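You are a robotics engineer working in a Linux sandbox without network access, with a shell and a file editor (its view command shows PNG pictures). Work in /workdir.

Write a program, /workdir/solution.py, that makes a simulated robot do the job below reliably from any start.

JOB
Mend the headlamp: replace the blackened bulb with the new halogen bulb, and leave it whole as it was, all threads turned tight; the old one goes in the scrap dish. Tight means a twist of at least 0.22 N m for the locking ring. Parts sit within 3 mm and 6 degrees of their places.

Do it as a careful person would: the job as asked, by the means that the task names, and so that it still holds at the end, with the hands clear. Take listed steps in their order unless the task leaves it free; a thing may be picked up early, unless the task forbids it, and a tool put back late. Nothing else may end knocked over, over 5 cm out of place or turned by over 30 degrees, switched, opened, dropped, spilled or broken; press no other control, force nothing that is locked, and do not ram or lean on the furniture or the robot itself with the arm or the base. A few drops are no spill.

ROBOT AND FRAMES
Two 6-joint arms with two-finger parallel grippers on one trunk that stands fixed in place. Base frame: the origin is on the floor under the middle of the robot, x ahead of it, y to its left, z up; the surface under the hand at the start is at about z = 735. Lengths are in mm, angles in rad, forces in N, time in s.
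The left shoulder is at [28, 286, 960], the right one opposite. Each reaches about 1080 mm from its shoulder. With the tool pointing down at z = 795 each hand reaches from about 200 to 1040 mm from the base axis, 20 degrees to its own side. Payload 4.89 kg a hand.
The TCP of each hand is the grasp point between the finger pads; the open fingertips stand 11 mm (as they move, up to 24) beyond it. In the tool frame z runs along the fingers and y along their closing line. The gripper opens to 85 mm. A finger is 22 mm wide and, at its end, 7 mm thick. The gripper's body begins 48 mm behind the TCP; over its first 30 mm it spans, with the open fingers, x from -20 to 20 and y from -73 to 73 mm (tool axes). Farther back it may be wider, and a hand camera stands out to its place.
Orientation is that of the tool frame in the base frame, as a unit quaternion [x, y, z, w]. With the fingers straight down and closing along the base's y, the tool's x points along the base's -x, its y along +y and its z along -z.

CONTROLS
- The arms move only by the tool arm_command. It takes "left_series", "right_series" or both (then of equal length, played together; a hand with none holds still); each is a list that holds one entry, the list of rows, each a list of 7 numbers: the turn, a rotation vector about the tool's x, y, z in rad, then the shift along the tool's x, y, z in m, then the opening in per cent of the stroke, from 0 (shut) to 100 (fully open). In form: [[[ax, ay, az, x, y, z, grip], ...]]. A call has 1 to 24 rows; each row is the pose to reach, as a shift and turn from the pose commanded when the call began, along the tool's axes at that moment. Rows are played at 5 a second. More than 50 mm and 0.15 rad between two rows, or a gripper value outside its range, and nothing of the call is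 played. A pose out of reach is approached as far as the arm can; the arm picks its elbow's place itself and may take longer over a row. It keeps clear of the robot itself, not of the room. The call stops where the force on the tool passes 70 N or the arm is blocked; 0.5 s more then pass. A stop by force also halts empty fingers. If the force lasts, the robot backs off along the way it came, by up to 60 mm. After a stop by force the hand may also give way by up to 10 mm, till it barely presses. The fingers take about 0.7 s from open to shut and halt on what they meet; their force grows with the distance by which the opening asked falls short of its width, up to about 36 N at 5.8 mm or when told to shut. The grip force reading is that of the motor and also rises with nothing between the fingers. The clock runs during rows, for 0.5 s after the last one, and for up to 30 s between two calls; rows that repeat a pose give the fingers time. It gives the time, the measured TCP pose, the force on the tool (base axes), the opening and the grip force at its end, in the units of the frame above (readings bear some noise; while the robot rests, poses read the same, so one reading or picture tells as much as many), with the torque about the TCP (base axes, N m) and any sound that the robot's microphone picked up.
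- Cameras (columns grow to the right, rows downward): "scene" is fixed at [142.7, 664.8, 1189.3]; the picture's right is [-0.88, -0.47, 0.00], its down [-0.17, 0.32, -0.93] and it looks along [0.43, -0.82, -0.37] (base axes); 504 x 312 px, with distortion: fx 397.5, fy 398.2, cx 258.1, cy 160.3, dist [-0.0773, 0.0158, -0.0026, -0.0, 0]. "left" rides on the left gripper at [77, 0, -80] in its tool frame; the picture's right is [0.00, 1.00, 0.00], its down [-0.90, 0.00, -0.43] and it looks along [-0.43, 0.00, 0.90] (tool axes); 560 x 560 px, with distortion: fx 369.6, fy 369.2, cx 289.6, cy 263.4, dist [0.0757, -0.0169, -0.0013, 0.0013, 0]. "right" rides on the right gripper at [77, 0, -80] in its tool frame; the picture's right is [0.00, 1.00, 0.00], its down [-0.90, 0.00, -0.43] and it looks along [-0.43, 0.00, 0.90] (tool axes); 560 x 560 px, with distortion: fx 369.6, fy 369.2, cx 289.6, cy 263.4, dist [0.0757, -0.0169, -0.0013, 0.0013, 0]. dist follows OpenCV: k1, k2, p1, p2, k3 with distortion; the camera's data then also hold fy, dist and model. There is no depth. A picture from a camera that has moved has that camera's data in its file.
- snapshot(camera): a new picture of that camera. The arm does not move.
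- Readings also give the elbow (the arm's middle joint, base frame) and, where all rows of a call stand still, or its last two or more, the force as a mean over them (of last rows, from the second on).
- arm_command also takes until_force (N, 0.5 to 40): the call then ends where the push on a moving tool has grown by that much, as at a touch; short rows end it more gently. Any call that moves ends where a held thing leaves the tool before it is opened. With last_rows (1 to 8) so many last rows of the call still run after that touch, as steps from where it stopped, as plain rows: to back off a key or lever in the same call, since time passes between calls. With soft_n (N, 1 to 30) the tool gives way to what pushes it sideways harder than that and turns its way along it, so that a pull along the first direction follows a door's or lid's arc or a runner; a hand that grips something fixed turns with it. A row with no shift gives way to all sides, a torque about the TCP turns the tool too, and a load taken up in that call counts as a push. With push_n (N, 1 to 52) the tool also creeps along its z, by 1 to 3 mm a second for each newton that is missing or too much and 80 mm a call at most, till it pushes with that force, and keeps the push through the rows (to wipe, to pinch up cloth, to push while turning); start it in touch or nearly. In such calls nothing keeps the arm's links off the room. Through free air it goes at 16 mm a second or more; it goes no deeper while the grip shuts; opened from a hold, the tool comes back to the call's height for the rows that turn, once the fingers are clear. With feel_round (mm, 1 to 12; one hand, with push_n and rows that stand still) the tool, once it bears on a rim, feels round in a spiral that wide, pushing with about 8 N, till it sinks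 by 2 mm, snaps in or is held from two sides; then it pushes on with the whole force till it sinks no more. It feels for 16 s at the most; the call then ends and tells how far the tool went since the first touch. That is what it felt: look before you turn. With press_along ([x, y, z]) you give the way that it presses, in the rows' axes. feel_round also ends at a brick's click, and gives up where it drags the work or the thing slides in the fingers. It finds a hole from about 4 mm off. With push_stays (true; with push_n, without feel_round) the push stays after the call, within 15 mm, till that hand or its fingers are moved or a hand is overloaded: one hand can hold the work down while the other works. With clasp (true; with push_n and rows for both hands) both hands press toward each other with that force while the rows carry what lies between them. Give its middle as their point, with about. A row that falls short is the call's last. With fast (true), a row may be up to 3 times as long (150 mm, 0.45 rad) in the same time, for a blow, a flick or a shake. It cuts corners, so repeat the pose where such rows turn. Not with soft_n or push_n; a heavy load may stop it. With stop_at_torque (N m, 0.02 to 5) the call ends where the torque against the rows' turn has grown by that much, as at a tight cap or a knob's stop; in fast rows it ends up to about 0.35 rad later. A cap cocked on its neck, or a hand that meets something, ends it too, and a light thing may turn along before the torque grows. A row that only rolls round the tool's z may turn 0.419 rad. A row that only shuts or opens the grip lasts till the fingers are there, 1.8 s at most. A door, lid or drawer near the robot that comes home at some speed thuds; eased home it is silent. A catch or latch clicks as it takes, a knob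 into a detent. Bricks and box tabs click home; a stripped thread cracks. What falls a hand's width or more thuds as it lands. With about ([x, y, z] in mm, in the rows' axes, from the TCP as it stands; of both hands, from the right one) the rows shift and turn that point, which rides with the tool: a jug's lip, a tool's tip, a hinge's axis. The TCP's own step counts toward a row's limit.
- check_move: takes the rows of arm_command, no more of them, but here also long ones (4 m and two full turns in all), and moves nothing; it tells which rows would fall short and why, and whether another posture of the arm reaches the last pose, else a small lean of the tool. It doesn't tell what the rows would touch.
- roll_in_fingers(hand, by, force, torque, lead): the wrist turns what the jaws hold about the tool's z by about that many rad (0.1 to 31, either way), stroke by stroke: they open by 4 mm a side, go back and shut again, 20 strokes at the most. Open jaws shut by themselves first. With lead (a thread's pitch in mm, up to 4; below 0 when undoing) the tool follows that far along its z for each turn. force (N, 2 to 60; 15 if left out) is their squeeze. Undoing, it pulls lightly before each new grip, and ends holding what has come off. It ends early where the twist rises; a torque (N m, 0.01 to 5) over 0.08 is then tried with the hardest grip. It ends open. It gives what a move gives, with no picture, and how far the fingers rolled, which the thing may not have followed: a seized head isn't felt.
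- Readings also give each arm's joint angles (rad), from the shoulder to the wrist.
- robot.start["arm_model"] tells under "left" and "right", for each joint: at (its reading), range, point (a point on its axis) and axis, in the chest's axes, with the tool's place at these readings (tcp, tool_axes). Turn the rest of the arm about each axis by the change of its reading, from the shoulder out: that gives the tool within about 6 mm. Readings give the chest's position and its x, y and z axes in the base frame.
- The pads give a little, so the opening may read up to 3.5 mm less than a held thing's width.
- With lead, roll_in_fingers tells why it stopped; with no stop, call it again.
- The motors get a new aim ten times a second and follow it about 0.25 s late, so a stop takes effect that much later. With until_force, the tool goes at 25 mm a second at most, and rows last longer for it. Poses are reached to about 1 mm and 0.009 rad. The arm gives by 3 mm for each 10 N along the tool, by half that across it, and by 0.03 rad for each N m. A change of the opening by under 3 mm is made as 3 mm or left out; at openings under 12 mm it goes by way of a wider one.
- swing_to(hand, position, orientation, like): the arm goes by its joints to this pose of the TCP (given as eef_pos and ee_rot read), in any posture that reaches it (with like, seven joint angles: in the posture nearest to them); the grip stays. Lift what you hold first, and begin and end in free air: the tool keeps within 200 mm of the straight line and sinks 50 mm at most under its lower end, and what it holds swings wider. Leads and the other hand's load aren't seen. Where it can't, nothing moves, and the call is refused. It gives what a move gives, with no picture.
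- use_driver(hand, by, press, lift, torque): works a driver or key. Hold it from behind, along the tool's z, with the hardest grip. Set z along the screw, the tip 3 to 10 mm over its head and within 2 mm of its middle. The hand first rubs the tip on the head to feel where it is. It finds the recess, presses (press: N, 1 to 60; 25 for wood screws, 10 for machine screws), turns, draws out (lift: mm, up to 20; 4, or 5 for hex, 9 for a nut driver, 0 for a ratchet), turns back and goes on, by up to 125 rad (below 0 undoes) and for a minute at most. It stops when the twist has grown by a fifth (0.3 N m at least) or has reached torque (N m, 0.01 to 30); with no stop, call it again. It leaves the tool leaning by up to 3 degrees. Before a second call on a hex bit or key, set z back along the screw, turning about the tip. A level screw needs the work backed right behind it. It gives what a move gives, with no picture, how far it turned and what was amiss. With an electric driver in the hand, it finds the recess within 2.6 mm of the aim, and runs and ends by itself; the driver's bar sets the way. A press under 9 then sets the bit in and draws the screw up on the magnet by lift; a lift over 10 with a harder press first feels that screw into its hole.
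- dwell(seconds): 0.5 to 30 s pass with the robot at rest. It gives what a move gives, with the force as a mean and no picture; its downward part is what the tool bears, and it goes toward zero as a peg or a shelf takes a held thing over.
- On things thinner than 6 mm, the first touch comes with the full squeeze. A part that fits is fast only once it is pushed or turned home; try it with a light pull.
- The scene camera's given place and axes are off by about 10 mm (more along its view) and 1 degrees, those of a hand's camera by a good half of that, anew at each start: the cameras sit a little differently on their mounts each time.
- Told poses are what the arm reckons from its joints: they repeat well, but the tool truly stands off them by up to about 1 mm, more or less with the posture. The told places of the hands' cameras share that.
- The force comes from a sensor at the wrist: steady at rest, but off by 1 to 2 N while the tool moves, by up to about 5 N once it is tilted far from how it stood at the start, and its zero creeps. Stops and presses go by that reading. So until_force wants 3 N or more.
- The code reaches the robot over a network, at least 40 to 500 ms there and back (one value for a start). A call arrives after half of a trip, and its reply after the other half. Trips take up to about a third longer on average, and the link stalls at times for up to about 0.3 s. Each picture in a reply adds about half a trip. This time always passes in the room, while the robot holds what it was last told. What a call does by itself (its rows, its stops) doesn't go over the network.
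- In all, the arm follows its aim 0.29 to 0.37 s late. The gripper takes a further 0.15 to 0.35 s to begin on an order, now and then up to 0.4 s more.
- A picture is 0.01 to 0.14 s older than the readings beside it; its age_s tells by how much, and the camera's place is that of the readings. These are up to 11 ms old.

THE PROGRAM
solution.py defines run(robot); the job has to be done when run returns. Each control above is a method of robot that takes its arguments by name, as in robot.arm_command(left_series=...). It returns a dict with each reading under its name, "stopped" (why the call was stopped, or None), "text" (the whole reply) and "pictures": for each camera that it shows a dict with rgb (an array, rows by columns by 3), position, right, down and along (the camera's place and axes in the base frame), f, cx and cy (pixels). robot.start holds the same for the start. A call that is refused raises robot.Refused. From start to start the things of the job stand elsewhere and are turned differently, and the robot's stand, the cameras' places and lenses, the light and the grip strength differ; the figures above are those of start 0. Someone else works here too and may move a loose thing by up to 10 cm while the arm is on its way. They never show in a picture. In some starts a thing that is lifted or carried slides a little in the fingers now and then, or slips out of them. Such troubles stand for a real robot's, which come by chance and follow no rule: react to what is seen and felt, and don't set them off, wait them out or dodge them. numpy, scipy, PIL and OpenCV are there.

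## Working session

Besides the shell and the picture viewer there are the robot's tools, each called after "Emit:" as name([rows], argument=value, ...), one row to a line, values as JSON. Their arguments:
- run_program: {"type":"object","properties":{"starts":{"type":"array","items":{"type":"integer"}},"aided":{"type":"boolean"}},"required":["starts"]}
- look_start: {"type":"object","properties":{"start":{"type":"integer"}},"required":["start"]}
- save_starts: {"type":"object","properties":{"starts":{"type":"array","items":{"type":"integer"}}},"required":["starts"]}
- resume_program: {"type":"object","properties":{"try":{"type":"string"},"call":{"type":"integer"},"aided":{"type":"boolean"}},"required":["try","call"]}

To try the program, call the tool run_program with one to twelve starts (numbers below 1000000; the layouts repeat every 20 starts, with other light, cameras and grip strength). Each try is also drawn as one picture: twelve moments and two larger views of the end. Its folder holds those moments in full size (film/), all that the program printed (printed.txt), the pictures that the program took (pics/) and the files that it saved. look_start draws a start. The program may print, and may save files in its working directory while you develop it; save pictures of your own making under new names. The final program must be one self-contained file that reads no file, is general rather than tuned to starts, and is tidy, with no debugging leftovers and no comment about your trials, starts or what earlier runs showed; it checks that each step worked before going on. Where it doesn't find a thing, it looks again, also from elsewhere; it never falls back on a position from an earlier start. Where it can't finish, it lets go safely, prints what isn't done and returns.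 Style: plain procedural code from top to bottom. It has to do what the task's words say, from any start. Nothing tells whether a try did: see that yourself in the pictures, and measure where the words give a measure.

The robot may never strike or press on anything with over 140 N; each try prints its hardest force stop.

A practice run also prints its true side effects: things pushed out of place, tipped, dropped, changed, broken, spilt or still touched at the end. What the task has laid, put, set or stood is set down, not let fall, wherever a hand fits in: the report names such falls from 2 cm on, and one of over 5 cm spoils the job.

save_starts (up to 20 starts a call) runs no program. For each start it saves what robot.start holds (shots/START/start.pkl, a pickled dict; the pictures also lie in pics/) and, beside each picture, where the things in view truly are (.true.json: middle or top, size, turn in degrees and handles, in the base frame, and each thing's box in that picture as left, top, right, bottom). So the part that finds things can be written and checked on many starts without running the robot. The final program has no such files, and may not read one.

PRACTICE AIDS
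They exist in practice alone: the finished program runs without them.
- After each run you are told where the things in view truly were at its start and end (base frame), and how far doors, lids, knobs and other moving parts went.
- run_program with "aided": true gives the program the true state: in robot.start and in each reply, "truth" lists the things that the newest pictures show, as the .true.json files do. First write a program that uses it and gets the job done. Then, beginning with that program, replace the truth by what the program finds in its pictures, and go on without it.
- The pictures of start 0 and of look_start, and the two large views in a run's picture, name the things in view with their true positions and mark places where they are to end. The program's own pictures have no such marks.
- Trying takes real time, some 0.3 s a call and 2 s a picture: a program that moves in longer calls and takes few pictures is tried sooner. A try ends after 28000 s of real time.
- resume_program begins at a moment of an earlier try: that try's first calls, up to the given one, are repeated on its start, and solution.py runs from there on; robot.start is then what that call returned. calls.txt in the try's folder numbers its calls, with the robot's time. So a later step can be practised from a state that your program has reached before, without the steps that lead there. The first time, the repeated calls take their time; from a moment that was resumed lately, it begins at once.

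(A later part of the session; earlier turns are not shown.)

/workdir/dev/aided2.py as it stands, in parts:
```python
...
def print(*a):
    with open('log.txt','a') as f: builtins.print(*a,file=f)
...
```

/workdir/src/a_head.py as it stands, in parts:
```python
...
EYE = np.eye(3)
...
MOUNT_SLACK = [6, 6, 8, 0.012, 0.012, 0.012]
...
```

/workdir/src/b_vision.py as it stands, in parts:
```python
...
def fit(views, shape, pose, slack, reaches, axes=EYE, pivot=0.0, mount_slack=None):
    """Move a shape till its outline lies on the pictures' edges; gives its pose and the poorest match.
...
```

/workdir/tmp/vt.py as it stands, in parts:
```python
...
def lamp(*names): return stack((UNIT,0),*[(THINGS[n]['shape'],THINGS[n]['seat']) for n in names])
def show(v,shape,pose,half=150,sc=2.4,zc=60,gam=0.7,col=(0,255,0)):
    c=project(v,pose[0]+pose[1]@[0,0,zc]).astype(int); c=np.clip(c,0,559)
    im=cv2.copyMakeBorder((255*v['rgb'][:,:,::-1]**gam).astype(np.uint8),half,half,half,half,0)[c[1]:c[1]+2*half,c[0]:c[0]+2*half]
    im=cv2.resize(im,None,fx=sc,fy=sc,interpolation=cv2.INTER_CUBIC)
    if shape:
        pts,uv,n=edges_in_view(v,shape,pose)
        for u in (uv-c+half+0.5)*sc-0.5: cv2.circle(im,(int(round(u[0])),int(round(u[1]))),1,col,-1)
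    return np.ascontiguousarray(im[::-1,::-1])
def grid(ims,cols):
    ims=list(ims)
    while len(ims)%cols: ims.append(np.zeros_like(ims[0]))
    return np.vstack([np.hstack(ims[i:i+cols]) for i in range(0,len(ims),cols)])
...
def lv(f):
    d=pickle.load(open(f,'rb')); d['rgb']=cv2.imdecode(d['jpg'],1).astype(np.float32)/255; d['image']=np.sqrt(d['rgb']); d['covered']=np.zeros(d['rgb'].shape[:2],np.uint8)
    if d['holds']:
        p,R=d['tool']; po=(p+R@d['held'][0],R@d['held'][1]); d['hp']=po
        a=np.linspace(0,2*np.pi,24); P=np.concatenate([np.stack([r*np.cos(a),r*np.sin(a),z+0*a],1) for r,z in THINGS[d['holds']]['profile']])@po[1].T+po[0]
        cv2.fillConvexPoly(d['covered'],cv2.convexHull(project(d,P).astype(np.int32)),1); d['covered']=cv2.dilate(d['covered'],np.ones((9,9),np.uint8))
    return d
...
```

```bash
cd /workdir && cat src/d_job.py src/dbg.py build.py
```

```text
# ---------------------------------------------------------------- picking up and setting down

def neighbours(name):
    """Middle and radius of all the other things that stand on the table."""
    busy = [name, *carrier, *[arm["holds"] for arm in arms.values()]]
    return [(places[other][0], THINGS[other]["radius"]) for other in places if other not in busy]


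def grip_pose(name):
    """Where the tool takes an upright part, turned so that the fingers keep off its neighbours."""
    pos, thing = places[name][0], THINGS[name]

    def merit(angle):
        tips = [pos + yaw(angle) @ [0, side * (thing["width"] / 2 + 25), 0] for side in (-1, 1)]
        return min([25] + [apart(tip, middle) - radius for tip in tips for middle, radius in neighbours(name)]) - 4 * abs(angle)

    angle = 0.0 if name in carrier else max(np.radians(np.arange(-90, 91, 15)), key=merit)
    return pos + thing["hold"] * UP, yaw(angle) @ DOWN


def find_part(hand, name):
    """Hover over a part till it is seen right under the open fingers."""
    for _ in range(5):
        base = carrier.get(name)
        if (base or name) not in places:
            search(hand, base or name)
        if base:
            places[name] = places[base][0] + seat_height(name, base) * UP, EYE
        pos, rot = grip_pose(name)
        travel(hand, pos + 55 * UP, rot, 85)
        if track(look(hand), name):
            if apart(places[name][0], pos) < 12:
                return
        else:
            search(hand, base or name)
    raise RuntimeError(f"the {name} is not where it should be")


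def grasp(hand, name):
    """Find a part and shut the fingers on it."""
    thing = THINGS[name]
    find_part(hand, name)
    pos, rot = grip_pose(name)
    fly(hand, pos + 48 * UP, rot)
    require(track(look(hand), name) and apart(places[name][0], pos) < 8, f"the {name} has moved")
    pos = grip_pose(name)[0]
    fly(hand, pos + 28 * UP, gap=thing["width"] + 22)
    move(hand, pos, step=6, until_force=5)
    require(measured(hand)[0][2] < pos[2] + 2, f"the fingers met something on the way to the {name}")
    tcp, axes = measured(hand)
    move(hand, gap=0, rest=2)
    log("grasp", name, opening(hand), tcp - pos, state["reading"][hand + "_wrist_force"])
    require(abs(opening(hand) - thing["width"]) < 3.5, f"the fingers missed the {name}")
    foot, twist = places[name]
    arms[hand].update(holds=name, held=(axes.T @ (foot - tcp) * [1, 0, 1], axes.T @ twist))


def release(hand):
    name = arms[hand]["holds"]
    places[name] = held_pose(hand)
    arms[hand]["holds"] = None
    move(hand, gap=THINGS[name]["width"] + 20, rest=2)


def upright(hand, foot, angle=None):
    """The tool pose that stands the held part at a place, turned to an angle if that matters."""
    rot = DOWN @ arms[hand]["held"][1]
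    rot = align(rot[:, 2], UP) @ rot if angle is None else yaw(angle)
    return tool_for(hand, (np.array(foot, float), rot))


def touch_down(hand, pos, rot, force=4.0):
    """Lower the hand till its load bears on something; gives how far above pos that was."""
    if not move(hand, pos + 10 * UP, rot, step=6, until_force=force + 1):
        move(hand, pos - 6 * UP, step=2.5, until_force=force)
    log("touch", arms[hand]["holds"], measured(hand)[0] - pos, state["reading"][hand + "_wrist_force"], state["reading"]["stopped"])
    return measured(hand)[0][2] - pos[2]


def free_spot(name):
    """A place near the headlamp where the table is bare, with room for a part and the fingers."""
    room = cv2.distanceTransform(cv2.medianBlur(state["bare"].astype(np.uint8), 3), cv2.DIST_L2, 5) * CELL
    for middle, radius in neighbours(name):
        room = np.minimum(room, np.linalg.norm((GRID - middle)[..., :2], axis=2) - radius)
    lamp, x = places["headlamp"][0], GRID[..., 0]
    cost = np.linalg.norm(GRID - lamp, axis=2) + 8 * np.maximum(65 - room, 0) + 3 * np.maximum(290 - x, 0) + np.maximum(x - lamp[0], 0)
    best = np.unravel_index(cost.argmin(), cost.shape)
    require(room[best] > THINGS[name]["radius"] + 5, f"there is no room on the table for the {name}")
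    return GRID[best]


def park(hand):
    """Stand the held part on a free part of the table."""
    name = arms[hand]["holds"]
    spot = free_spot(name)
    travel(hand, *upright(hand, spot))
    look(hand)
    if abs(touch_down(hand, *upright(hand, spot))) > 4:
        state["bare"] &= np.linalg.norm(GRID - spot, axis=2) > 30
        raise RuntimeError(f"the place chosen for the {name} is not free")
    release(hand)
    rise(hand)
    require(track(look(hand), name), f"the {name} does not stand where it was put")


# ---------------------------------------------------------------- taking the headlamp apart

def hold_board():
    """Press a corner of the headlamp's board down with the left hand's shut fingers."""
    pos, rot = places["headlamp"]
    angle = 0.75 * np.pi + wrap(heading(rot[:, 0]), np.pi / 2)
    out, tool = yaw(angle)[:, 0], yaw(angle - np.pi) @ pitch(-0.49) @ DOWN
    corner = pos + 105 * out + 20 * UP - tool @ [11, 0, fingertip(0)]
    travel("left", corner + 60 * out, tool, 0)
    fly("left", corner + 25 * UP)
    require(abs(touch_down("left", corner, tool, 5)) < 5, "the left hand did not find the headlamp's board")
    move("left", rest=6, push_n=28, push_stays=True, press_along=[float(v) for v in tool.T @ -UP])


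def pull_off_cap():
    pos = arms["right"]["aim"][0]
    try:
        hold_board()
        stopped = move("right", pos + 30 * UP, step=2.5)
        log("pulled", stopped, state["heard"], state["reading"]["right_wrist_force"], measured("right")[0] - pos)
        require(not stopped and measured("right")[0][2] > pos[2] + 24, "the dust cap does not come off")
    finally:
        arms["left"].update(aim=measured("left"), trust=0)
        move("left", arms["left"]["aim"][0] + [-15, 15, 60])
        stand_aside("left")


def roll(**options):
    """Turn the locking ring between the right hand's fingers; gives why that ended."""
    arm = arms["right"]
    arm["holds"] = None
    reply = state["robot"].roll_in_fingers(hand="right", **options)
    take_reading("right", reply, True)
    arm["grip"] = 0.0 if opening("right") < THINGS["locking ring"]["width"] + 4 else opening("right") / 0.85
    log("roll", reply["stopped"], reply.get("fingers rolled"), measured("right")[0], opening("right"), reply["right_ft_torque"], reply.get("heard"))
    return reply["stopped"] or ""


def unscrew_ring():
    for _ in range(5):
        if "come off" in roll(by=-14, force=40, lead=-2, torque=0.8):
            arms["right"].update(holds="locking ring", held=(np.array([0, 0, THINGS["locking ring"]["hold"]]), DOWN))
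            return
    raise RuntimeError("the locking ring does not come off its thread")


def take_off(name):
    """Take the cap, the ring or the collar off the headlamp and stand it on the table."""
    if not arms["right"]["holds"]:
        if name not in carrier:
            return find_part("right", name)
        grasp("right", name)
        if name == "dust cap":
            pull_off_cap()
        if name == "locking ring":
            unscrew_ring()
    carrier.pop(name, None)
    park("right")


def lay_in_dish(hand):
    """Lean the held bulb over, set its tip on the dish's floor and let it settle."""
    for _ in range(3):
        if "scrap dish" not in places:
            search(hand, "scrap dish")
        dish = places["scrap dish"][0]
        travel(hand, dish + [-50, 0, 200], DOWN)
        if not track(look(hand), "scrap dish"):
            search(hand, "scrap dish")
        if apart(places["scrap dish"][0], dish) < 20:
            break
    dish = places["scrap dish"][0]
    for angle in np.radians([115, 100, 85, 70, 130]):
        tool = yaw(angle) @ pitch(0.9) @ DOWN
        tip = dish + 4 * UP - 30 * yaw(angle)[:, 0]
        pos = tip - tool @ arms[hand]["held"][0]
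        if within_reach(hand, (arms[hand]["aim"][0], yaw(angle) @ DOWN), (pos + 90 * UP, tool), (pos - 8 * UP, tool)):
            break
    else:
        raise RuntimeError("the scrap dish is out of reach")
    fly(hand, rot=yaw(angle) @ DOWN)
    fly(hand, pos + 70 * UP, tool)
    track(look(hand), "scrap dish")
    require(apart(places["scrap dish"][0], dish) < 12, "the scrap dish has moved")
    pos = pos + (TABLE + 4 - hull("old bulb", held_pose(hand, (pos, tool)))[:, 2].min()) * UP
    require(abs(touch_down(hand, pos, tool, 3)) < 7, "the old bulb did not reach the dish's floor")
    release(hand)
    fly(hand, arms[hand]["aim"][0] + 100 * UP)
    fly(hand, [dish[0] - 30, dish[1], TABLE + 220], yaw(angle) @ DOWN, 85)
    fly(hand, rot=DOWN)


def scrap_old_bulb():
    if not arms["left"]["calibrated"]:
        stand_aside("right")
        calibrate("left")
    if not arms["left"]["holds"]:
        grasp("left", "old bulb")
        state["bulb_turn"] = heading(places["old bulb"][1][:, 0]) - heading(places["headlamp"][1][:, 0])
        del carrier["old bulb"]
    lay_in_dish("left")
    look("left")
    stand_aside("left")


# ---------------------------------------------------------------- putting it together

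def seat(name, proud=0.0):
    """Lower the held part onto its seat on the headlamp, where it comes to rest proud mm above home."""
    def target():
        pos, rot = places["headlamp"]
        angle = heading(rot[:, 0]) + state["bulb_turn"] if name == "new bulb" else None
        return upright("right", pos + (THINGS[name]["seat"] + proud) * UP, angle)

    for _ in range(4):
        pos, rot = target()
        travel("right", pos, rot)
        if not track(look("right"), "headlamp"):
            search("right", "headlamp")
        if apart(target()[0], pos) < 5:
            break
    pos, rot = target()
    require(not move("right", pos + 22 * UP, rot, step=6, rest=1, until_force=5), f"the {name} met something over its seat")
    track(look("right"), "headlamp")
    require(apart(target()[0], pos) < 4, "the headlamp has moved")
    pos, rot = target()
    gap = touch_down("right", pos, rot)
    if gap > (3.5 if name == "dust cap" else 1.5):
        move("right", rest=3, push_n=8, feel_round=3, press_along=[float(v) for v in rot.T @ -UP])
        gap = measured("right")[0][2] - pos[2]
        log("felt", name, measured("right")[0] - pos, state["reading"]["stopped"], opening("right"))
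    require(gap < (3.5 if name == "dust cap" else 2.2), f"the {name} does not go down into its seat")


def tighten_ring():
    """Screw the ring down till it resists a firm twist."""
    for _ in range(4):
        ended = roll(by=17, force=30, lead=2, torque=0.38)
        if ended:
            break
    move("right", gap=68, rest=1)
    require("torque asked for" in ended, "the locking ring is not tight")


def press_cap_home():
    along = [float(v) for v in arms["right"]["aim"][1].T @ -UP]
    for force in (18, 30, 42, 52):
        if "snap" in state["heard"]:
            break
        move("right", rest=6, push_n=force, press_along=along)
        log("press", force, measured("right")[0], state["reading"].get("heard"))
    require("snap" in state["heard"], "the dust cap did not snap on")


def put_on(name):
    """Fetch a part, seat it on the headlamp, make it fast and see that it sits right."""
    if carrier.get(name) != "headlamp":
        if not arms["right"]["holds"]:
            grasp("right", name)
            carrier.pop(name, None)
        state["heard"] = ""
        seat(name, proud=5.0 if name == "locking ring" else 0.0)
        if name == "dust cap":
            press_cap_home()
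        carrier[name] = "headlamp"
    if name == "locking ring":
        tighten_ring()
    else:
        release("right")
    find_part("right", name)


# ---------------------------------------------------------------- the job

def survey():
    stand_aside("left")
    calibrate("right")
    stand_aside("right")
    search("left", "scrap dish")
    stand_aside("left")
    search("right", "bulb block")


def regain_composure():
    """After a trouble: open the hands that hold nothing and bring both into free air."""
    for hand in arms:
        if not arms[hand]["holds"]:
            move(hand, gap=min(85, opening(hand) + 25), rest=2)
        rise(hand)


def run(robot):
    begin(robot)
    steps = [("find the things", survey, []),
             ("take off the dust cap", take_off, ["dust cap"]),
             ("unscrew the locking ring", take_off, ["locking ring"]),
             ("take off the pressure collar", take_off, ["pressure collar"]),
             ("put the old bulb in the scrap dish", scrap_old_bulb, []),
             ("fit the new bulb", put_on, ["new bulb"]),
             ("fit the pressure collar", put_on, ["pressure collar"]),
             ("screw the locking ring tight", put_on, ["locking ring"]),
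             ("press on the dust cap", put_on, ["dust cap"])]
    for number, (title, step, arguments) in enumerate(steps):
        log("=====", title)
        for _ in range(3):
            try:
                step(*arguments)
                break
            except (RuntimeError, robot.Refused) as trouble:
                print(f"Trying to {title}: {trouble}.")
                log("TROUBLE", title, trouble)
                regain_composure()
        else:
            print("Not done: " + "; ".join(title for title, _, _ in steps[number:]) + ".")
            return
    stand_aside("right")
    print("The headlamp is mended.")

import pickle
def log(*a):
    with open("log.txt", "a") as f:
        print(state["reading"]["t"], *[np.round(x, 2) if isinstance(x, (float, np.ndarray)) else x for x in a], file=f)
def keep(view, hand):
    state["n"] = state.get("n", 0) + 1
    name = f"v{state['n']:03d}"
    d = {k: view[k] for k in ("place", "axes", "mount", "tool", "opening", "lens", "dist")}
    d.update(hand=hand, raw=state.pop("raw", None), holds=arms[hand]["holds"], held=arms[hand]["held"], places=dict(places), carrier=dict(carrier), t=state["reading"]["t"])
    d["jpg"] = cv2.imencode(".png", (view["rgb"] * 255 + 0.5).astype(np.uint8))[1]
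    pickle.dump(d, open(name + ".pkl", "wb"))
    log(name, hand, measured(hand)[0])
import sys,re
s=''.join(open(f'/workdir/src/{n}.py').read() for n in ('a_head','b_vision','c_motion','d_job'))
if 'final' in sys.argv:
    s='\n'.join(l for l in s.split('\n') if not re.match(r'\s*(log|keep)\(',l))
else: s+=open('/workdir/src/dbg.py').read()
open('/workdir/solution.py','w').write(s); compile(s,'solution.py','exec'); print(len(s.split('\n')),'lines')
```

Emit:
run_program(starts=[16,17,18,19,101,102,103,105,107,109,110,111])

```text
start 16: the program ran to its end; ended at 506 s after 201 calls; force stops 0; side effects: none; picture: runs/020_start16/film.png
truly, at the start (base frame, mm): headlamp unit middle [465.0, -85.0, 777.0], turned -90.0 degrees; halogen bulb middle [489.0, -267.0, 785.0], turned -105.0 degrees; rubber dust cap middle [465.0, -85.0, 835.0], turned -90.0 degrees; scrap dish top [539.0, 182.0, 739.0], turned -96.0 degrees; scrap dish middle [539.0, 182.0, 748.0], turned -96.0 degrees; bulb block middle [488.0, -267.0, 764.0], turned -105.0 degrees; headlamp leaflet middle [731.0, -65.0, 868.0], turned -93.0 degrees; teal work t-shirt middle [753.0, 346.0, 778.0], its own corners (two of the hem, then the upper outer ends) [[629.0, 346.0, 744.0], [777.0, 359.0, 742.0], [663.0, 232.0, 737.0], [672.0, 407.0, 736.0]], the middle of its top edge [891.0, 315.0, 742.0], 14% lying open
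truly, at the end (base frame, mm): headlamp unit middle [465.0, -85.0, 777.0], turned -90.0 degrees; rubber dust cap middle [465.0, -85.0, 835.0], turned -90.0 degrees; blackened bulb middle [546.0, 179.0, 756.0], turned 37.0 degrees; scrap dish top [539.0, 182.0, 739.0], turned -96.0 degrees; bulb block middle [488.0, -267.0, 764.0], turned -105.0 degrees
The headlamp is mended.

start 17: the program ran to its end; ended at 474 s after 201 calls; force stops 0; side effects: none; picture: runs/020_start17/film.png
truly, at the start (base frame, mm): headlamp unit middle [415.0, 15.0, 777.0], turned -90.0 degrees; halogen bulb middle [470.0, -163.0, 785.0], turned -82.0 degrees; rubber dust cap middle [415.0, 15.0, 835.0], turned -90.0 degrees; scrap dish top [497.0, 281.0, 739.0], turned -91.0 degrees; bulb block middle [470.0, -163.0, 764.0], turned -82.0 degrees; headlamp leaflet middle [672.0, 86.0, 868.0], turned -90.0 degrees; scrap dish middle [497.0, 281.0, 748.0], turned -91.0 degrees
truly, at the end (base frame, mm): headlamp unit middle [415.0, 15.0, 777.0], turned -90.0 degrees; rubber dust cap middle [415.0, 15.0, 835.0], turned -90.0 degrees; blackened bulb middle [511.0, 270.0, 756.0], turned 36.0 degrees; scrap dish top [497.0, 281.0, 739.0], turned -91.0 degrees; scrap dish middle [497.0, 281.0, 748.0], turned -91.0 degrees; teal work t-shirt middle [704.0, 446.0, 778.0], its own corners (two of the hem, then the upper outer ends) [[579.0, 445.0, 744.0], [727.0, 459.0, 742.0], [613.0, 332.0, 737.0], [622.0, 507.0, 736.0]], the middle of its top edge [841.0, 415.0, 742.0], 14% lying open
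The headlamp is mended.

start 18: the program ran to its end; ended at 509 s after 201 calls; force stops 0; side effects: none; picture: runs/020_start18/film.png
truly, at the start (base frame, mm): headlamp unit middle [565.0, -35.0, 777.0], turned -90.0 degrees; halogen bulb middle [595.0, -235.0, 785.0], turned -69.0 degrees; rubber dust cap middle [565.0, -35.0, 835.0], turned -90.0 degrees; scrap dish top [636.0, 240.0, 739.0], turned -87.0 degrees; scrap dish middle [636.0, 240.0, 748.0], turned -87.0 degrees; bulb block middle [595.0, -236.0, 764.0], turned -69.0 degrees; headlamp leaflet middle [840.0, -45.0, 868.0], turned -84.0 degrees
truly, at the end (base frame, mm): headlamp unit middle [565.0, -36.0, 777.0], turned -90.0 degrees; locking ring middle [565.0, -36.0, 823.0], turned -93.0 degrees; rubber dust cap middle [565.0, -36.0, 835.0], turned -90.0 degrees; blackened bulb middle [643.0, 231.0, 756.0], turned 29.0 degrees; scrap dish top [636.0, 240.0, 739.0], turned -87.0 degrees
The headlamp is mended.

start 19: the program ran to its end; ended at 143 s after 78 calls; force stops 0; side effects: none; picture: runs/020_start19/film.png
truly, at the start (base frame, mm): 
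truly, at the end (base frame, mm): 
Trying to find the things: the headlamp is nowhere to be seen.
Trying to find the things: the headlamp is nowhere to be seen.
Trying to find the things: the headlamp is nowhere to be seen.
Not done: find the things; take off the dust cap; unscrew the locking ring; take off the pressure collar; put the old bulb in the scrap dish; fit the new bulb; fit the pressure collar; screw the locking ring tight; press on the dust cap.

start 101: the program ran to its end; ended at 493 s after 201 calls; force stops 0; side effects: none; picture: runs/020_start101/film.png
truly, at the start (base frame, mm): headlamp unit middle [565.0, 15.0, 777.0], turned -90.0 degrees; halogen bulb middle [639.0, -236.0, 785.0], turned -87.0 degrees; rubber dust cap middle [565.0, 15.0, 835.0], turned -90.0 degrees; scrap dish top [665.0, 292.0, 739.0], turned -71.0 degrees; scrap dish middle [665.0, 292.0, 748.0], turned -71.0 degrees; bulb block middle [639.0, -237.0, 764.0], turned -87.0 degrees; headlamp leaflet middle [876.0, -24.0, 868.0], turned -87.0 degrees; teal work t-shirt middle [854.0, 446.0, 778.0], its own corners (two of the hem, then the upper outer ends) [[729.0, 445.0, 744.0], [877.0, 459.0, 742.0], [763.0, 332.0, 737.0], [772.0, 507.0, 736.0]], the middle of its top edge [991.0, 415.0, 742.0], 14% lying open
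truly, at the end (base frame, mm): headlamp unit middle [565.0, 15.0, 777.0], turned -90.0 degrees; rubber dust cap middle [565.0, 15.0, 835.0], turned -89.0 degrees; blackened bulb middle [662.0, 273.0, 755.0], turned 25.0 degrees; scrap dish top [665.0, 292.0, 739.0], turned -71.0 degrees
The headlamp is mended.

start 102: the program ran to its end; ended at 600 s after 205 calls; force stops 0; side effects: none; picture: runs/020_start102/film.png
truly, at the start (base frame, mm): headlamp unit middle [515.0, 15.0, 777.0], turned -90.0 degrees; halogen bulb middle [545.0, -187.0, 785.0], turned -72.0 degrees; rubber dust cap middle [515.0, 15.0, 835.0], turned -90.0 degrees; scrap dish top [582.0, 280.0, 739.0], turned -90.0 degrees; bulb block middle [544.0, -188.0, 764.0], turned -72.0 degrees; scrap dish middle [582.0, 280.0, 748.0], turned -90.0 degrees; headlamp leaflet middle [827.0, 16.0, 868.0], turned -98.0 degrees
truly, at the end (base frame, mm): headlamp unit middle [515.0, 15.0, 777.0], turned -90.0 degrees; rubber dust cap middle [515.0, 15.0, 835.0], turned -90.0 degrees; blackened bulb middle [584.0, 265.0, 756.0], turned 29.0 degrees; scrap dish top [582.0, 280.0, 739.0], turned -90.0 degrees; scrap dish middle [582.0, 280.0, 748.0], turned -90.0 degrees
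The headlamp is mended.

start 103: the program ran to its end; ended at 527 s after 201 calls; force stops 0; side effects: none; picture: runs/020_start103/film.png
truly, at the start (base frame, mm): headlamp unit middle [415.0, -85.0, 777.0], turned -90.0 degrees; halogen bulb middle [414.0, -277.0, 785.0], turned -126.0 degrees; rubber dust cap middle [415.0, -85.0, 835.0], turned -90.0 degrees; scrap dish top [529.0, 183.0, 739.0], turned -77.0 degrees; headlamp leaflet middle [717.0, -164.0, 868.0], turned -94.0 degrees; scrap dish middle [529.0, 183.0, 748.0], turned -77.0 degrees; bulb block middle [413.0, -277.0, 764.0], turned -126.0 degrees; teal work t-shirt middle [703.0, 346.0, 778.0], its own corners (two of the hem, then the upper outer ends) [[579.0, 346.0, 744.0], [727.0, 359.0, 742.0], [613.0, 232.0, 737.0], [622.0, 407.0, 736.0]], the middle of its top edge [841.0, 315.0, 742.0], 14% lying open
truly, at the end (base frame, mm): headlamp unit middle [415.0, -85.0, 777.0], turned -90.0 degrees; rubber dust cap middle [415.0, -85.0, 835.0], turned -89.0 degrees; blackened bulb middle [531.0, 169.0, 756.0], turned 33.0 degrees; scrap dish top [529.0, 183.0, 739.0], turned -77.0 degrees; bulb block middle [413.0, -277.0, 764.0], turned -126.0 degrees
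The headlamp is mended.

start 105: the program ran to its end; ended at 505 s after 208 calls; force stops 0; side effects: none; picture: runs/020_start105/film.png
truly, at the start (base frame, mm): headlamp unit middle [515.0, -35.0, 777.0], turned -90.0 degrees; halogen bulb middle [514.0, -275.0, 785.0], turned -97.0 degrees; rubber dust cap middle [515.0, -35.0, 835.0], turned -90.0 degrees; scrap dish top [588.0, 247.0, 739.0], turned -87.0 degrees; scrap dish middle [588.0, 247.0, 748.0], turned -87.0 degrees; bulb block middle [513.0, -276.0, 764.0], turned -97.0 degrees; teal work t-shirt middle [804.0, 396.0, 778.0], its own corners (two of the hem, then the upper outer ends) [[679.0, 395.0, 744.0], [827.0, 409.0, 742.0], [713.0, 282.0, 737.0], [722.0, 457.0, 736.0]], the middle of its top edge [941.0, 365.0, 742.0], 14% lying open; headlamp leaflet middle [806.0, -58.0, 868.0], turned -95.0 degrees
truly, at the end (base frame, mm): headlamp unit middle [515.0, -35.0, 777.0], turned -90.0 degrees; locking ring middle [515.0, -35.0, 823.0], turned -93.0 degrees; rubber dust cap middle [515.0, -35.0, 835.0], turned -90.0 degrees; blackened bulb middle [601.0, 238.0, 756.0], turned 35.0 degrees; scrap dish top [588.0, 247.0, 739.0], turned -87.0 degrees; bulb block middle [513.0, -276.0, 764.0], turned -97.0 degrees
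Trying to fit the pressure collar: the pressure collar has moved.
The headlamp is mended.

start 107: the program ran to its end; ended at 137 s after 78 calls; force stops 0; side effects: none; picture: runs/020_start107/film.png
truly, at the start (base frame, mm): headlamp unit middle [515.0, 15.0, 777.0], turned -90.0 degrees; halogen bulb middle [527.0, -168.0, 785.0], turned -62.0 degrees; rubber dust cap middle [515.0, 15.0, 835.0], turned -90.0 degrees; scrap dish top [614.0, 299.0, 739.0], turned -84.0 degrees; teal work t-shirt middle [804.0, 446.0, 778.0], its own corners (two of the hem, then the upper outer ends) [[679.0, 445.0, 744.0], [827.0, 459.0, 742.0], [713.0, 332.0, 737.0], [722.0, 507.0, 736.0]], the middle of its top edge [941.0, 415.0, 742.0], 14% lying open; scrap dish middle [614.0, 299.0, 748.0], turned -84.0 degrees; bulb block middle [527.0, -169.0, 764.0], turned -62.0 degrees; headlamp leaflet middle [786.0, -99.0, 868.0], turned -83.0 degrees
truly, at the end (base frame, mm): headlamp unit middle [515.0, 15.0, 777.0], turned -90.0 degrees; halogen bulb middle [527.0, -168.0, 785.0], turned -62.0 degrees; rubber dust cap middle [515.0, 15.0, 835.0], turned -90.0 degrees; scrap dish top [614.0, 299.0, 739.0], turned -84.0 degrees; bulb block middle [527.0, -169.0, 764.0], turned -62.0 degrees; headlamp leaflet middle [786.0, -99.0, 868.0], turned -83.0 degrees; scrap dish middle [614.0, 299.0, 748.0], turned -84.0 degrees
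Trying to find the things: the headlamp is nowhere to be seen.
Trying to find the things: the headlamp is nowhere to be seen.
Trying to find the things: the headlamp is nowhere to be seen.
Not done: find the things; take off the dust cap; unscrew the locking ring; take off the pressure collar; put the old bulb in the scrap dish; fit the new bulb; fit the pressure collar; screw the locking ring tight; press on the dust cap.

start 109: the program ran to its end; ended at 563 s after 202 calls; force stops 0; side effects: none; picture: runs/020_start109/film.png
truly, at the start (base frame, mm): headlamp unit middle [465.0, 15.0, 777.0], turned -90.0 degrees; halogen bulb middle [501.0, -250.0, 785.0], turned -59.0 degrees; rubber dust cap middle [465.0, 15.0, 835.0], turned -90.0 degrees; scrap dish top [550.0, 281.0, 739.0], turned -88.0 degrees; bulb block middle [501.0, -251.0, 764.0], turned -59.0 degrees; scrap dish middle [550.0, 281.0, 748.0], turned -88.0 degrees; headlamp leaflet middle [768.0, 19.0, 868.0], turned -77.0 degrees
truly, at the end (base frame, mm): headlamp unit middle [465.0, 15.0, 777.0], turned -90.0 degrees; rubber dust cap middle [465.0, 15.0, 835.0], turned -90.0 degrees; blackened bulb middle [554.0, 267.0, 756.0], turned 32.0 degrees; scrap dish top [550.0, 281.0, 739.0], turned -88.0 degrees; bulb block middle [501.0, -251.0, 764.0], turned -59.0 degrees; scrap dish middle [550.0, 281.0, 748.0], turned -88.0 degrees
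The headlamp is mended.

start 110: the program ran to its end; ended at 553 s after 200 calls; force stops 0; side effects: none; picture: runs/020_start110/film.png
truly, at the start (base frame, mm): headlamp unit middle [515.0, 15.0, 777.0], turned -90.0 degrees; halogen bulb middle [588.0, -173.0, 785.0], turned -59.0 degrees; rubber dust cap middle [515.0, 15.0, 835.0], turned -90.0 degrees; scrap dish top [591.0, 306.0, 739.0], turned -96.0 degrees; scrap dish middle [591.0, 306.0, 748.0], turned -96.0 degrees; headlamp leaflet middle [819.0, 69.0, 868.0], turned -95.0 degrees; bulb block middle [588.0, -174.0, 764.0], turned -59.0 degrees; teal work t-shirt middle [804.0, 446.0, 778.0], its own corners (two of the hem, then the upper outer ends) [[679.0, 445.0, 744.0], [827.0, 459.0, 742.0], [713.0, 332.0, 737.0], [722.0, 507.0, 736.0]], the middle of its top edge [941.0, 415.0, 742.0], 14% lying open
truly, at the end (base frame, mm): headlamp unit middle [515.0, 15.0, 777.0], turned -90.0 degrees; rubber dust cap middle [515.0, 15.0, 835.0], turned -86.0 degrees; blackened bulb middle [600.0, 295.0, 756.0], turned 28.0 degrees; scrap dish top [591.0, 306.0, 739.0], turned -96.0 degrees; scrap dish middle [591.0, 306.0, 748.0], turned -96.0 degrees
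The headlamp is mended.

start 111: the program ran to its end; ended at 522 s after 200 calls; force stops 0; side effects: none; picture: runs/020_start111/film.png
truly, at the start (base frame, mm): headlamp unit middle [415.0, -35.0, 777.0], turned -90.0 degrees; halogen bulb middle [414.0, -226.0, 785.0], turned -110.0 degrees; rubber dust cap middle [415.0, -35.0, 835.0], turned -90.0 degrees; scrap dish top [495.0, 232.0, 739.0], turned -97.0 degrees; headlamp leaflet middle [703.0, -79.0, 868.0], turned -94.0 degrees; teal work t-shirt middle [704.0, 396.0, 778.0], its own corners (two of the hem, then the upper outer ends) [[579.0, 395.0, 744.0], [727.0, 409.0, 742.0], [613.0, 282.0, 737.0], [622.0, 457.0, 736.0]], the middle of its top edge [841.0, 365.0, 742.0], 14% lying open; scrap dish middle [495.0, 232.0, 748.0], turned -97.0 degrees; bulb block middle [413.0, -226.0, 764.0], turned -110.0 degrees
truly, at the end (base frame, mm): headlamp unit middle [415.0, -35.0, 777.0], turned -90.0 degrees; pressure collar middle [415.0, -35.0, 826.0], turned -90.0 degrees; rubber dust cap middle [415.0, -35.0, 835.0], turned -90.0 degrees; blackened bulb middle [499.0, 225.0, 756.0], turned 33.0 degrees; scrap dish top [495.0, 232.0, 739.0], turned -97.0 degrees; bulb block middle [413.0, -226.0, 764.0], turned -110.0 degrees; scrap dish middle [495.0, 232.0, 748.0], turned -97.0 degrees; teal work t-shirt middle [704.0, 396.0, 778.0], its own corners (two of the hem, then the upper outer ends) [[579.0, 395.0, 744.0], [727.0, 409.0, 742.0], [613.0, 282.0, 737.0], [622.0, 457.0, 736.0]], the middle of its top edge [841.0, 365.0, 742.0], 14% lying open
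The headlamp is mended.
```

```bash
cd /workdir && head -40 runs/020_start19/log.txt; echo; head -30 runs/020_start107/log.txt; cat tmp/vt.py
```

```text
0.0 ===== find the things
5.3 v001 right [ 399.8 -130.8 1149.9]
5.3 search headlamp 0.61 [514.02   8.24 735.  ]
8.6 v002 right [ 483.6    8.2 1049.6]
8.6 track headlamp 0.48 [516.23  12.33 735.  ] -0.71
12.1 v003 right [ 399.   130.5 1150.1]
12.1 search headlamp 0.6 [514.75  12.93 735.  ]
15.5 v004 right [ 485.1   12.9 1049.8]
15.5 track headlamp 0.49 [516.6   11.46 735.  ] -0.38
20.2 v005 right [ 401.3 -379.8 1150. ]
20.2 search headlamp 0.1 [ 469.68 -155.27  735.  ]
24.3 v006 right [5.1960e+02 1.0000e+00 1.1498e+03]
24.3 search headlamp 0.58 [517.68  10.94 735.  ]
27.4 v007 right [ 487.4   10.8 1050. ]
27.4 track headlamp 0.45 [516.14  11.69 735.  ] 3.47
31.1 v008 right [ 2.9960e+02 -1.1000e+00  1.1502e+03]
31.1 search headlamp 0.61 [511.4   10.58 735.  ]
34.9 v009 right [ 480.8   11.7 1049.6]
34.9 track headlamp 0.48 [516.    12.08 735.  ] -0.29
39.4 v010 right [ 520.2 -300.  1149.2]
39.4 search headlamp 0.76 [514.9    5.04 735.  ]
43.3 v011 right [ 484.6    5.5 1050.1]
43.3 track headlamp 0.48 [517.08  11.72 735.  ] -0.25
43.3 TROUBLE find the things the headlamp is nowhere to be seen
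51.9 v012 right [ 400.  -130.9 1150. ]
51.9 search headlamp 0.61 [513.97   8.14 735.  ]
55.2 v013 right [ 483.3    8.6 1049.7]
55.2 track headlamp 0.49 [516.65  12.14 735.  ] -0.99
58.5 v014 right [ 399.4  130.1 1149.3]
58.5 search headlamp 0.6 [514.65  12.91 735.  ]
62.2 v015 right [ 484.8   13.2 1050.2]
62.2 track headlamp 0.5 [516.79  11.36 735.  ] -0.82
67.2 v016 right [ 400.5 -380.3 1149.4]
67.2 search headlamp 0.11 [ 581.5  -177.75  735.  ]
71.3 v017 right [5.1990e+02 9.0000e-01 1.1496e+03]
71.3 search headlamp 0.58 [517.84  11.13 735.  ]
74.6 v018 right [ 487.7   10.8 1050. ]
74.6 track headlamp 0.46 [516.66  11.83 735.  ] -0.77
78.3 v019 right [ 3.0010e+02 -2.0000e-01  1.1497e+03]
78.3 search headlamp 0.6 [511.14  10.68 735.  ]

0.0 ===== find the things
5.3 v001 right [ 400.  -129.9 1150.1]
5.3 search headlamp 0.72 [511.09  14.51 735.  ]
8.9 v002 right [ 481.2   14.7 1049.4]
8.9 track headlamp 0.55 [513.76  15.49 735.  ] -0.17
12.3 v003 right [ 400.1  130.2 1150.1]
12.3 search headlamp 0.65 [512.27  17.65 735.  ]
15.8 v004 right [ 482.6   17.6 1050.2]
15.8 track headlamp 0.53 [513.57  15.26 735.  ] -0.29
20.1 v005 right [ 399.5 -379.9 1149.6]
20.1 search headlamp 0.39 [ 760.4  -187.71  735.  ]
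24.0 v006 right [5.1990e+02 3.0000e-01 1.1499e+03]
24.0 search headlamp 0.66 [514.71  16.06 735.  ]
27.1 v007 right [ 484.9   16.3 1050. ]
27.1 track headlamp 0.52 [513.06  15.61 735.  ] -3.09
30.2 v008 right [ 2.9990e+02 -8.0000e-01  1.1495e+03]
30.2 search headlamp 0.72 [509.71  16.24 735.  ]
33.8 v009 right [ 480.4   16.1 1049.7]
33.8 track headlamp 0.53 [513.52  15.26 735.  ] 1.22
37.8 v010 right [ 519.7 -300.1 1150.6]
37.8 search headlamp 0.85 [511.92  13.07 735.  ]
41.8 v011 right [ 481.8   13.4 1049.6]
41.8 track headlamp 0.52 [513.4   15.94 735.  ] 1.9
41.8 TROUBLE find the things the headlamp is nowhere to be seen
49.9 v012 right [ 399.8 -130.3 1150.1]
49.9 search headlamp 0.72 [511.41  14.07 735.  ]
53.5 v013 right [ 481.6   14.4 1049.3]
53.5 track headlamp 0.55 [513.35  15.38 735.  ] 1.57
56.9 v014 right [ 399.7  130.1 1150.5]
56.9 search headlamp 0.68 [512.37  17.54 735.  ]
import sys,pickle,glob,time
exec(open('src/a_head.py').read()+open('src/b_vision.py').read())
def load(f,mount=None):
    d=pickle.load(open(f,'rb')); v=make_view(d['pic'],np.zeros(6) if mount is None else mount,d['tool'],d['opening'])
    v['T']={t['name']:t for t in (d.get('truth') or []) if 'centre' in t}; v['hand']=d['hand']; v['f']=f
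    return v
def lamp(*names): return stack((UNIT,0),*[(THINGS[n]['shape'],THINGS[n]['seat']) for n in names])
def show(v,shape,pose,half=150,sc=2.4,zc=60,gam=0.7,col=(0,255,0)):
    c=project(v,pose[0]+pose[1]@[0,0,zc]).astype(int); c=np.clip(c,0,559)
    im=cv2.copyMakeBorder((255*v['rgb'][:,:,::-1]**gam).astype(np.uint8),half,half,half,half,0)[c[1]:c[1]+2*half,c[0]:c[0]+2*half]
    im=cv2.resize(im,None,fx=sc,fy=sc,interpolation=cv2.INTER_CUBIC)
    if shape:
        pts,uv,n=edges_in_view(v,shape,pose)
        for u in (uv-c+half+0.5)*sc-0.5: cv2.circle(im,(int(round(u[0])),int(round(u[1]))),1,col,-1)
    return np.ascontiguousarray(im[::-1,::-1])
def grid(ims,cols):
    ims=list(ims)
    while len(ims)%cols: ims.append(np.zeros_like(ims[0]))
    return np.vstack([np.hstack(ims[i:i+cols]) for i in range(0,len(ims),cols)])
STARTS=(1,2,3,5,7,9,10,11)
np.set_printoptions(precision=2,suppress=True,linewidth=200)
def lv(f):
    d=pickle.load(open(f,'rb')); d['rgb']=cv2.imdecode(d['jpg'],1).astype(np.float32)/255; d['image']=np.sqrt(d['rgb']); d['covered']=np.zeros(d['rgb'].shape[:2],np.uint8)
    if d['holds']:
        p,R=d['tool']; po=(p+R@d['held'][0],R@d['held'][1]); d['hp']=po
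        a=np.linspace(0,2*np.pi,24); P=np.concatenate([np.stack([r*np.cos(a),r*np.sin(a),z+0*a],1) for r,z in THINGS[d['holds']]['profile']])@po[1].T+po[0]
        cv2.fillConvexPoly(d['covered'],cv2.convexHull(project(d,P).astype(np.int32)),1); d['covered']=cv2.dilate(d['covered'],np.ones((9,9),np.uint8))
    return d
def whole(v,items=(),sc=1.0,gam=0.85):
    im=(255*v['rgb'][:,:,::-1]**gam).astype(np.uint8); im=cv2.resize(im,None,fx=sc,fy=sc,interpolation=cv2.INTER_CUBIC)
    for shape,pose in items:
        for u in (edges_in_view(v,shape,pose)[1]+0.5)*sc-0.5: cv2.circle(im,(int(round(u[0])),int(round(u[1]))),1,(0,255,0),-1)
    return np.ascontiguousarray(im[::-1,::-1])
```

```bash
cd /workdir && cat > tmp/t1.py <<'E'
exec(open('tmp/vt.py').read())
ims=[]
for f,p in (('runs/020_start19/v002.pkl',[516.23,12.33,735]),('runs/020_start107/v002.pkl',[513.76,15.49,735])):
    v=lv(f); sh=lamp('old bulb','pressure collar','locking ring','dust cap')
    pose=(np.array(p,float),EYE)
    ims.append(show(v,sh,pose,half=140,sc=2.2))
    for ms in (None,MOUNT_SLACK):
        v=lv(f)
        po,sc=fit([v],sh,pose,[20,20,0,0,0,0.1],[24,8,5,3,2],mount_slack=ms); print(f,sc,po[0],v['mount']*[1,1,1,1e3,1e3,1e3])
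    ims.append(show(v,sh,po,half=140,sc=2.2))
cv2.imwrite('tmp/o.png',grid(ims,2))
E
python3 tmp/t1.py; grep -h calibrate runs/0{19,20}_*/log.txt
```

```text
runs/020_start19/v002.pkl 0.47964058574011814 [516.19  12.23 735.  ] [0. 0. 0. 0. 0. 0.]
runs/020_start19/v002.pkl 0.8771104025508529 [518.74  12.54 735.  ] [ -0.03   3.22 -12.86  -7.72   3.24   1.58]
runs/020_start107/v002.pkl 0.5494189608895037 [513.52  15.48 735.  ] [0. 0. 0. 0. 0. 0.]
runs/020_start107/v002.pkl 0.903311993038755 [514.39  14.29 735.  ] [  0.1    2.92 -11.16  -3.32  -4.38  -2.06]
36.0 calibrate right 0.86 [514.11 -85.96 735.  ] 0.18 [  3.44  -0.38 -10.51  -2.5    9.45  -2.74]
282.3 calibrate left 0.79 [514.76 -84.79 735.  ] 0.11 [ 2.47  0.77 -7.57  0.13  6.33  0.53]
30.9 calibrate right 0.79 [415.45 -34.42 735.  ] 0.06 [-3.6   7.76  6.26  0.42 -0.33 -2.4 ]
303.1 calibrate left 0.8 [414.98 -35.27 735.  ] -0.09 [ 2.6  -2.86 -6.02 -6.05  5.17  1.18]
27.9 calibrate right 0.84 [514.77  14.8  735.  ] 0.05 [0.69 1.7  1.49 3.14 7.23 3.15]
286.8 calibrate left 0.77 [514.88  14.89 735.  ] -0.05 [-1.73  0.93 -3.6  -8.83 -1.08  5.69]
28.1 calibrate right 0.85 [464.4   14.66 735.  ] 0.13 [ -3.71   0.61   5.87 -10.3   -1.9  -12.67]
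291.3 calibrate left 0.83 [464.49  14.83 735.  ] 0.11 [  1.01  -0.24  -6.3  -11.73  -4.64  -4.68]
28.3 calibrate right 0.85 [415.   -35.07 735.  ] -0.18 [ 6.57 -1.37 -6.7  -3.25 -8.43  5.56]
286.8 calibrate left 0.81 [415.63 -34.87 735.  ] 0.1 [  2.86   2.9  -10.29  -2.06  -4.85  -3.37]
28.8 calibrate right 0.87 [414.88  15.01 735.  ] -0.11 [-3.04  2.36 -2.6  -3.15 -7.57  8.56]
283.5 calibrate left 0.82 [415.17  14.7  735.  ] 0.2 [ -2.06   1.57  -0.76  -3.03 -10.69  -1.29]
30.8 calibrate right 0.82 [514.61 -85.3  735.  ] 0.15 [-1.36 -2.42  8.85  1.79 10.11  5.4 ]
296.2 calibrate left 0.83 [514.75 -85.44 735.  ] 0.19 [-1.87  2.04  4.16 -1.12 12.97  3.69]
31.2 calibrate right 0.85 [414.98 -85.28 735.  ] -0.18 [  0.26  -3.88   8.65   0.61 -12.25  -8.44]
300.5 calibrate left 0.81 [414.9 -85.2 735. ] -0.12 [ 2.89  7.56 -0.03  7.18  2.42  3.44]
24.8 calibrate right 0.83 [564.89  15.04 735.  ] 0.17 [ 2.8  -0.39  0.54  2.66  0.02 -0.27]
264.7 calibrate left 0.81 [565.08  14.45 735.  ] -0.01 [ -5.67  -1.2  -11.89   1.55   0.12   3.5 ]
41.7 calibrate right 0.82 [514.67  14.19 735.  ] 0.14 [ 0.03  2.47 -7.69 -2.83 -2.65  4.37]
323.2 calibrate left 0.85 [514.54  14.84 735.  ] 0.04 [-1.2   4.82 -3.23 -1.16  1.01 -5.38]
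26.8 calibrate right 0.84 [414.87 -84.73 735.  ] -0.02 [-0.38 -4.49  2.23 -0.93 16.89 -0.62]
282.4 calibrate left 0.83 [415.18 -85.43 735.  ] 0.01 [-2.91  2.32  9.52  1.24 -1.66 -4.9 ]
24.4 calibrate right 0.84 [515.01 -34.95 735.  ] -0.02 [ 1.00e-02 -2.52e+00 -5.18e+00 -1.11e+01  2.78e+00 -9.10e-01]
266.8 calibrate left 0.83 [515.05 -35.07 735.  ] 0.02 [ -1.72   3.43 -14.74   3.07   2.92  -7.48]
28.5 calibrate right 0.84 [464.41  15.11 735.  ] -0.05 [-4.67 -0.31  7.89  6.36  8.63  2.34]
297.7 calibrate left 0.81 [464.68  14.56 735.  ] 0.14 [-0.07 -1.15  9.57 -2.02 12.06 -3.18]
29.2 calibrate right 0.83 [514.95  14.96 735.  ] 0.01 [-1.86 -3.04  2.06  1.46 -0.06 -0.54]
295.4 calibrate left 0.77 [515.26  14.99 735.  ] 0.07 [ -1.61  -1.48   6.5   18.01  11.49 -15.13]
26.9 calibrate right 0.86 [414.98 -35.21 735.  ] 0.24 [  0.37   2.95  -5.06  -2.41  -1.1  -12.25]
281.1 calibrate left 0.82 [414.67 -35.74 735.  ] -0.02 [-3.72  0.37 11.29  9.83 14.23 -4.75]
25.8 calibrate right 0.85 [465.19 -85.03 735.  ] 0.14 [-1.74  3.28  4.65  0.93 10.75  2.8 ]
270.4 calibrate left 0.79 [464.16 -85.69 735.  ] 0.01 [  3.7    0.56   8.3  -11.28   9.39  -8.23]
24.5 calibrate right 0.82 [416.21  14.81 735.  ] -0.12 [ 0.91  4.67 19.88  3.71  0.58 -0.55]
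247.7 calibrate left 0.78 [415.97  14.67 735.  ] -0.25 [-1.68 -0.1  13.12 -0.88  5.51 -0.04]
25.8 calibrate right 0.86 [565.07 -35.13 735.  ] -0.02 [ 2.01 -3.3  -7.21 -6.01 -6.47  9.34]
274.8 calibrate left 0.82 [564.48 -35.07 735.  ] -0.12 [  3.88   0.45 -10.25  -4.27   4.05  -3.33]
```

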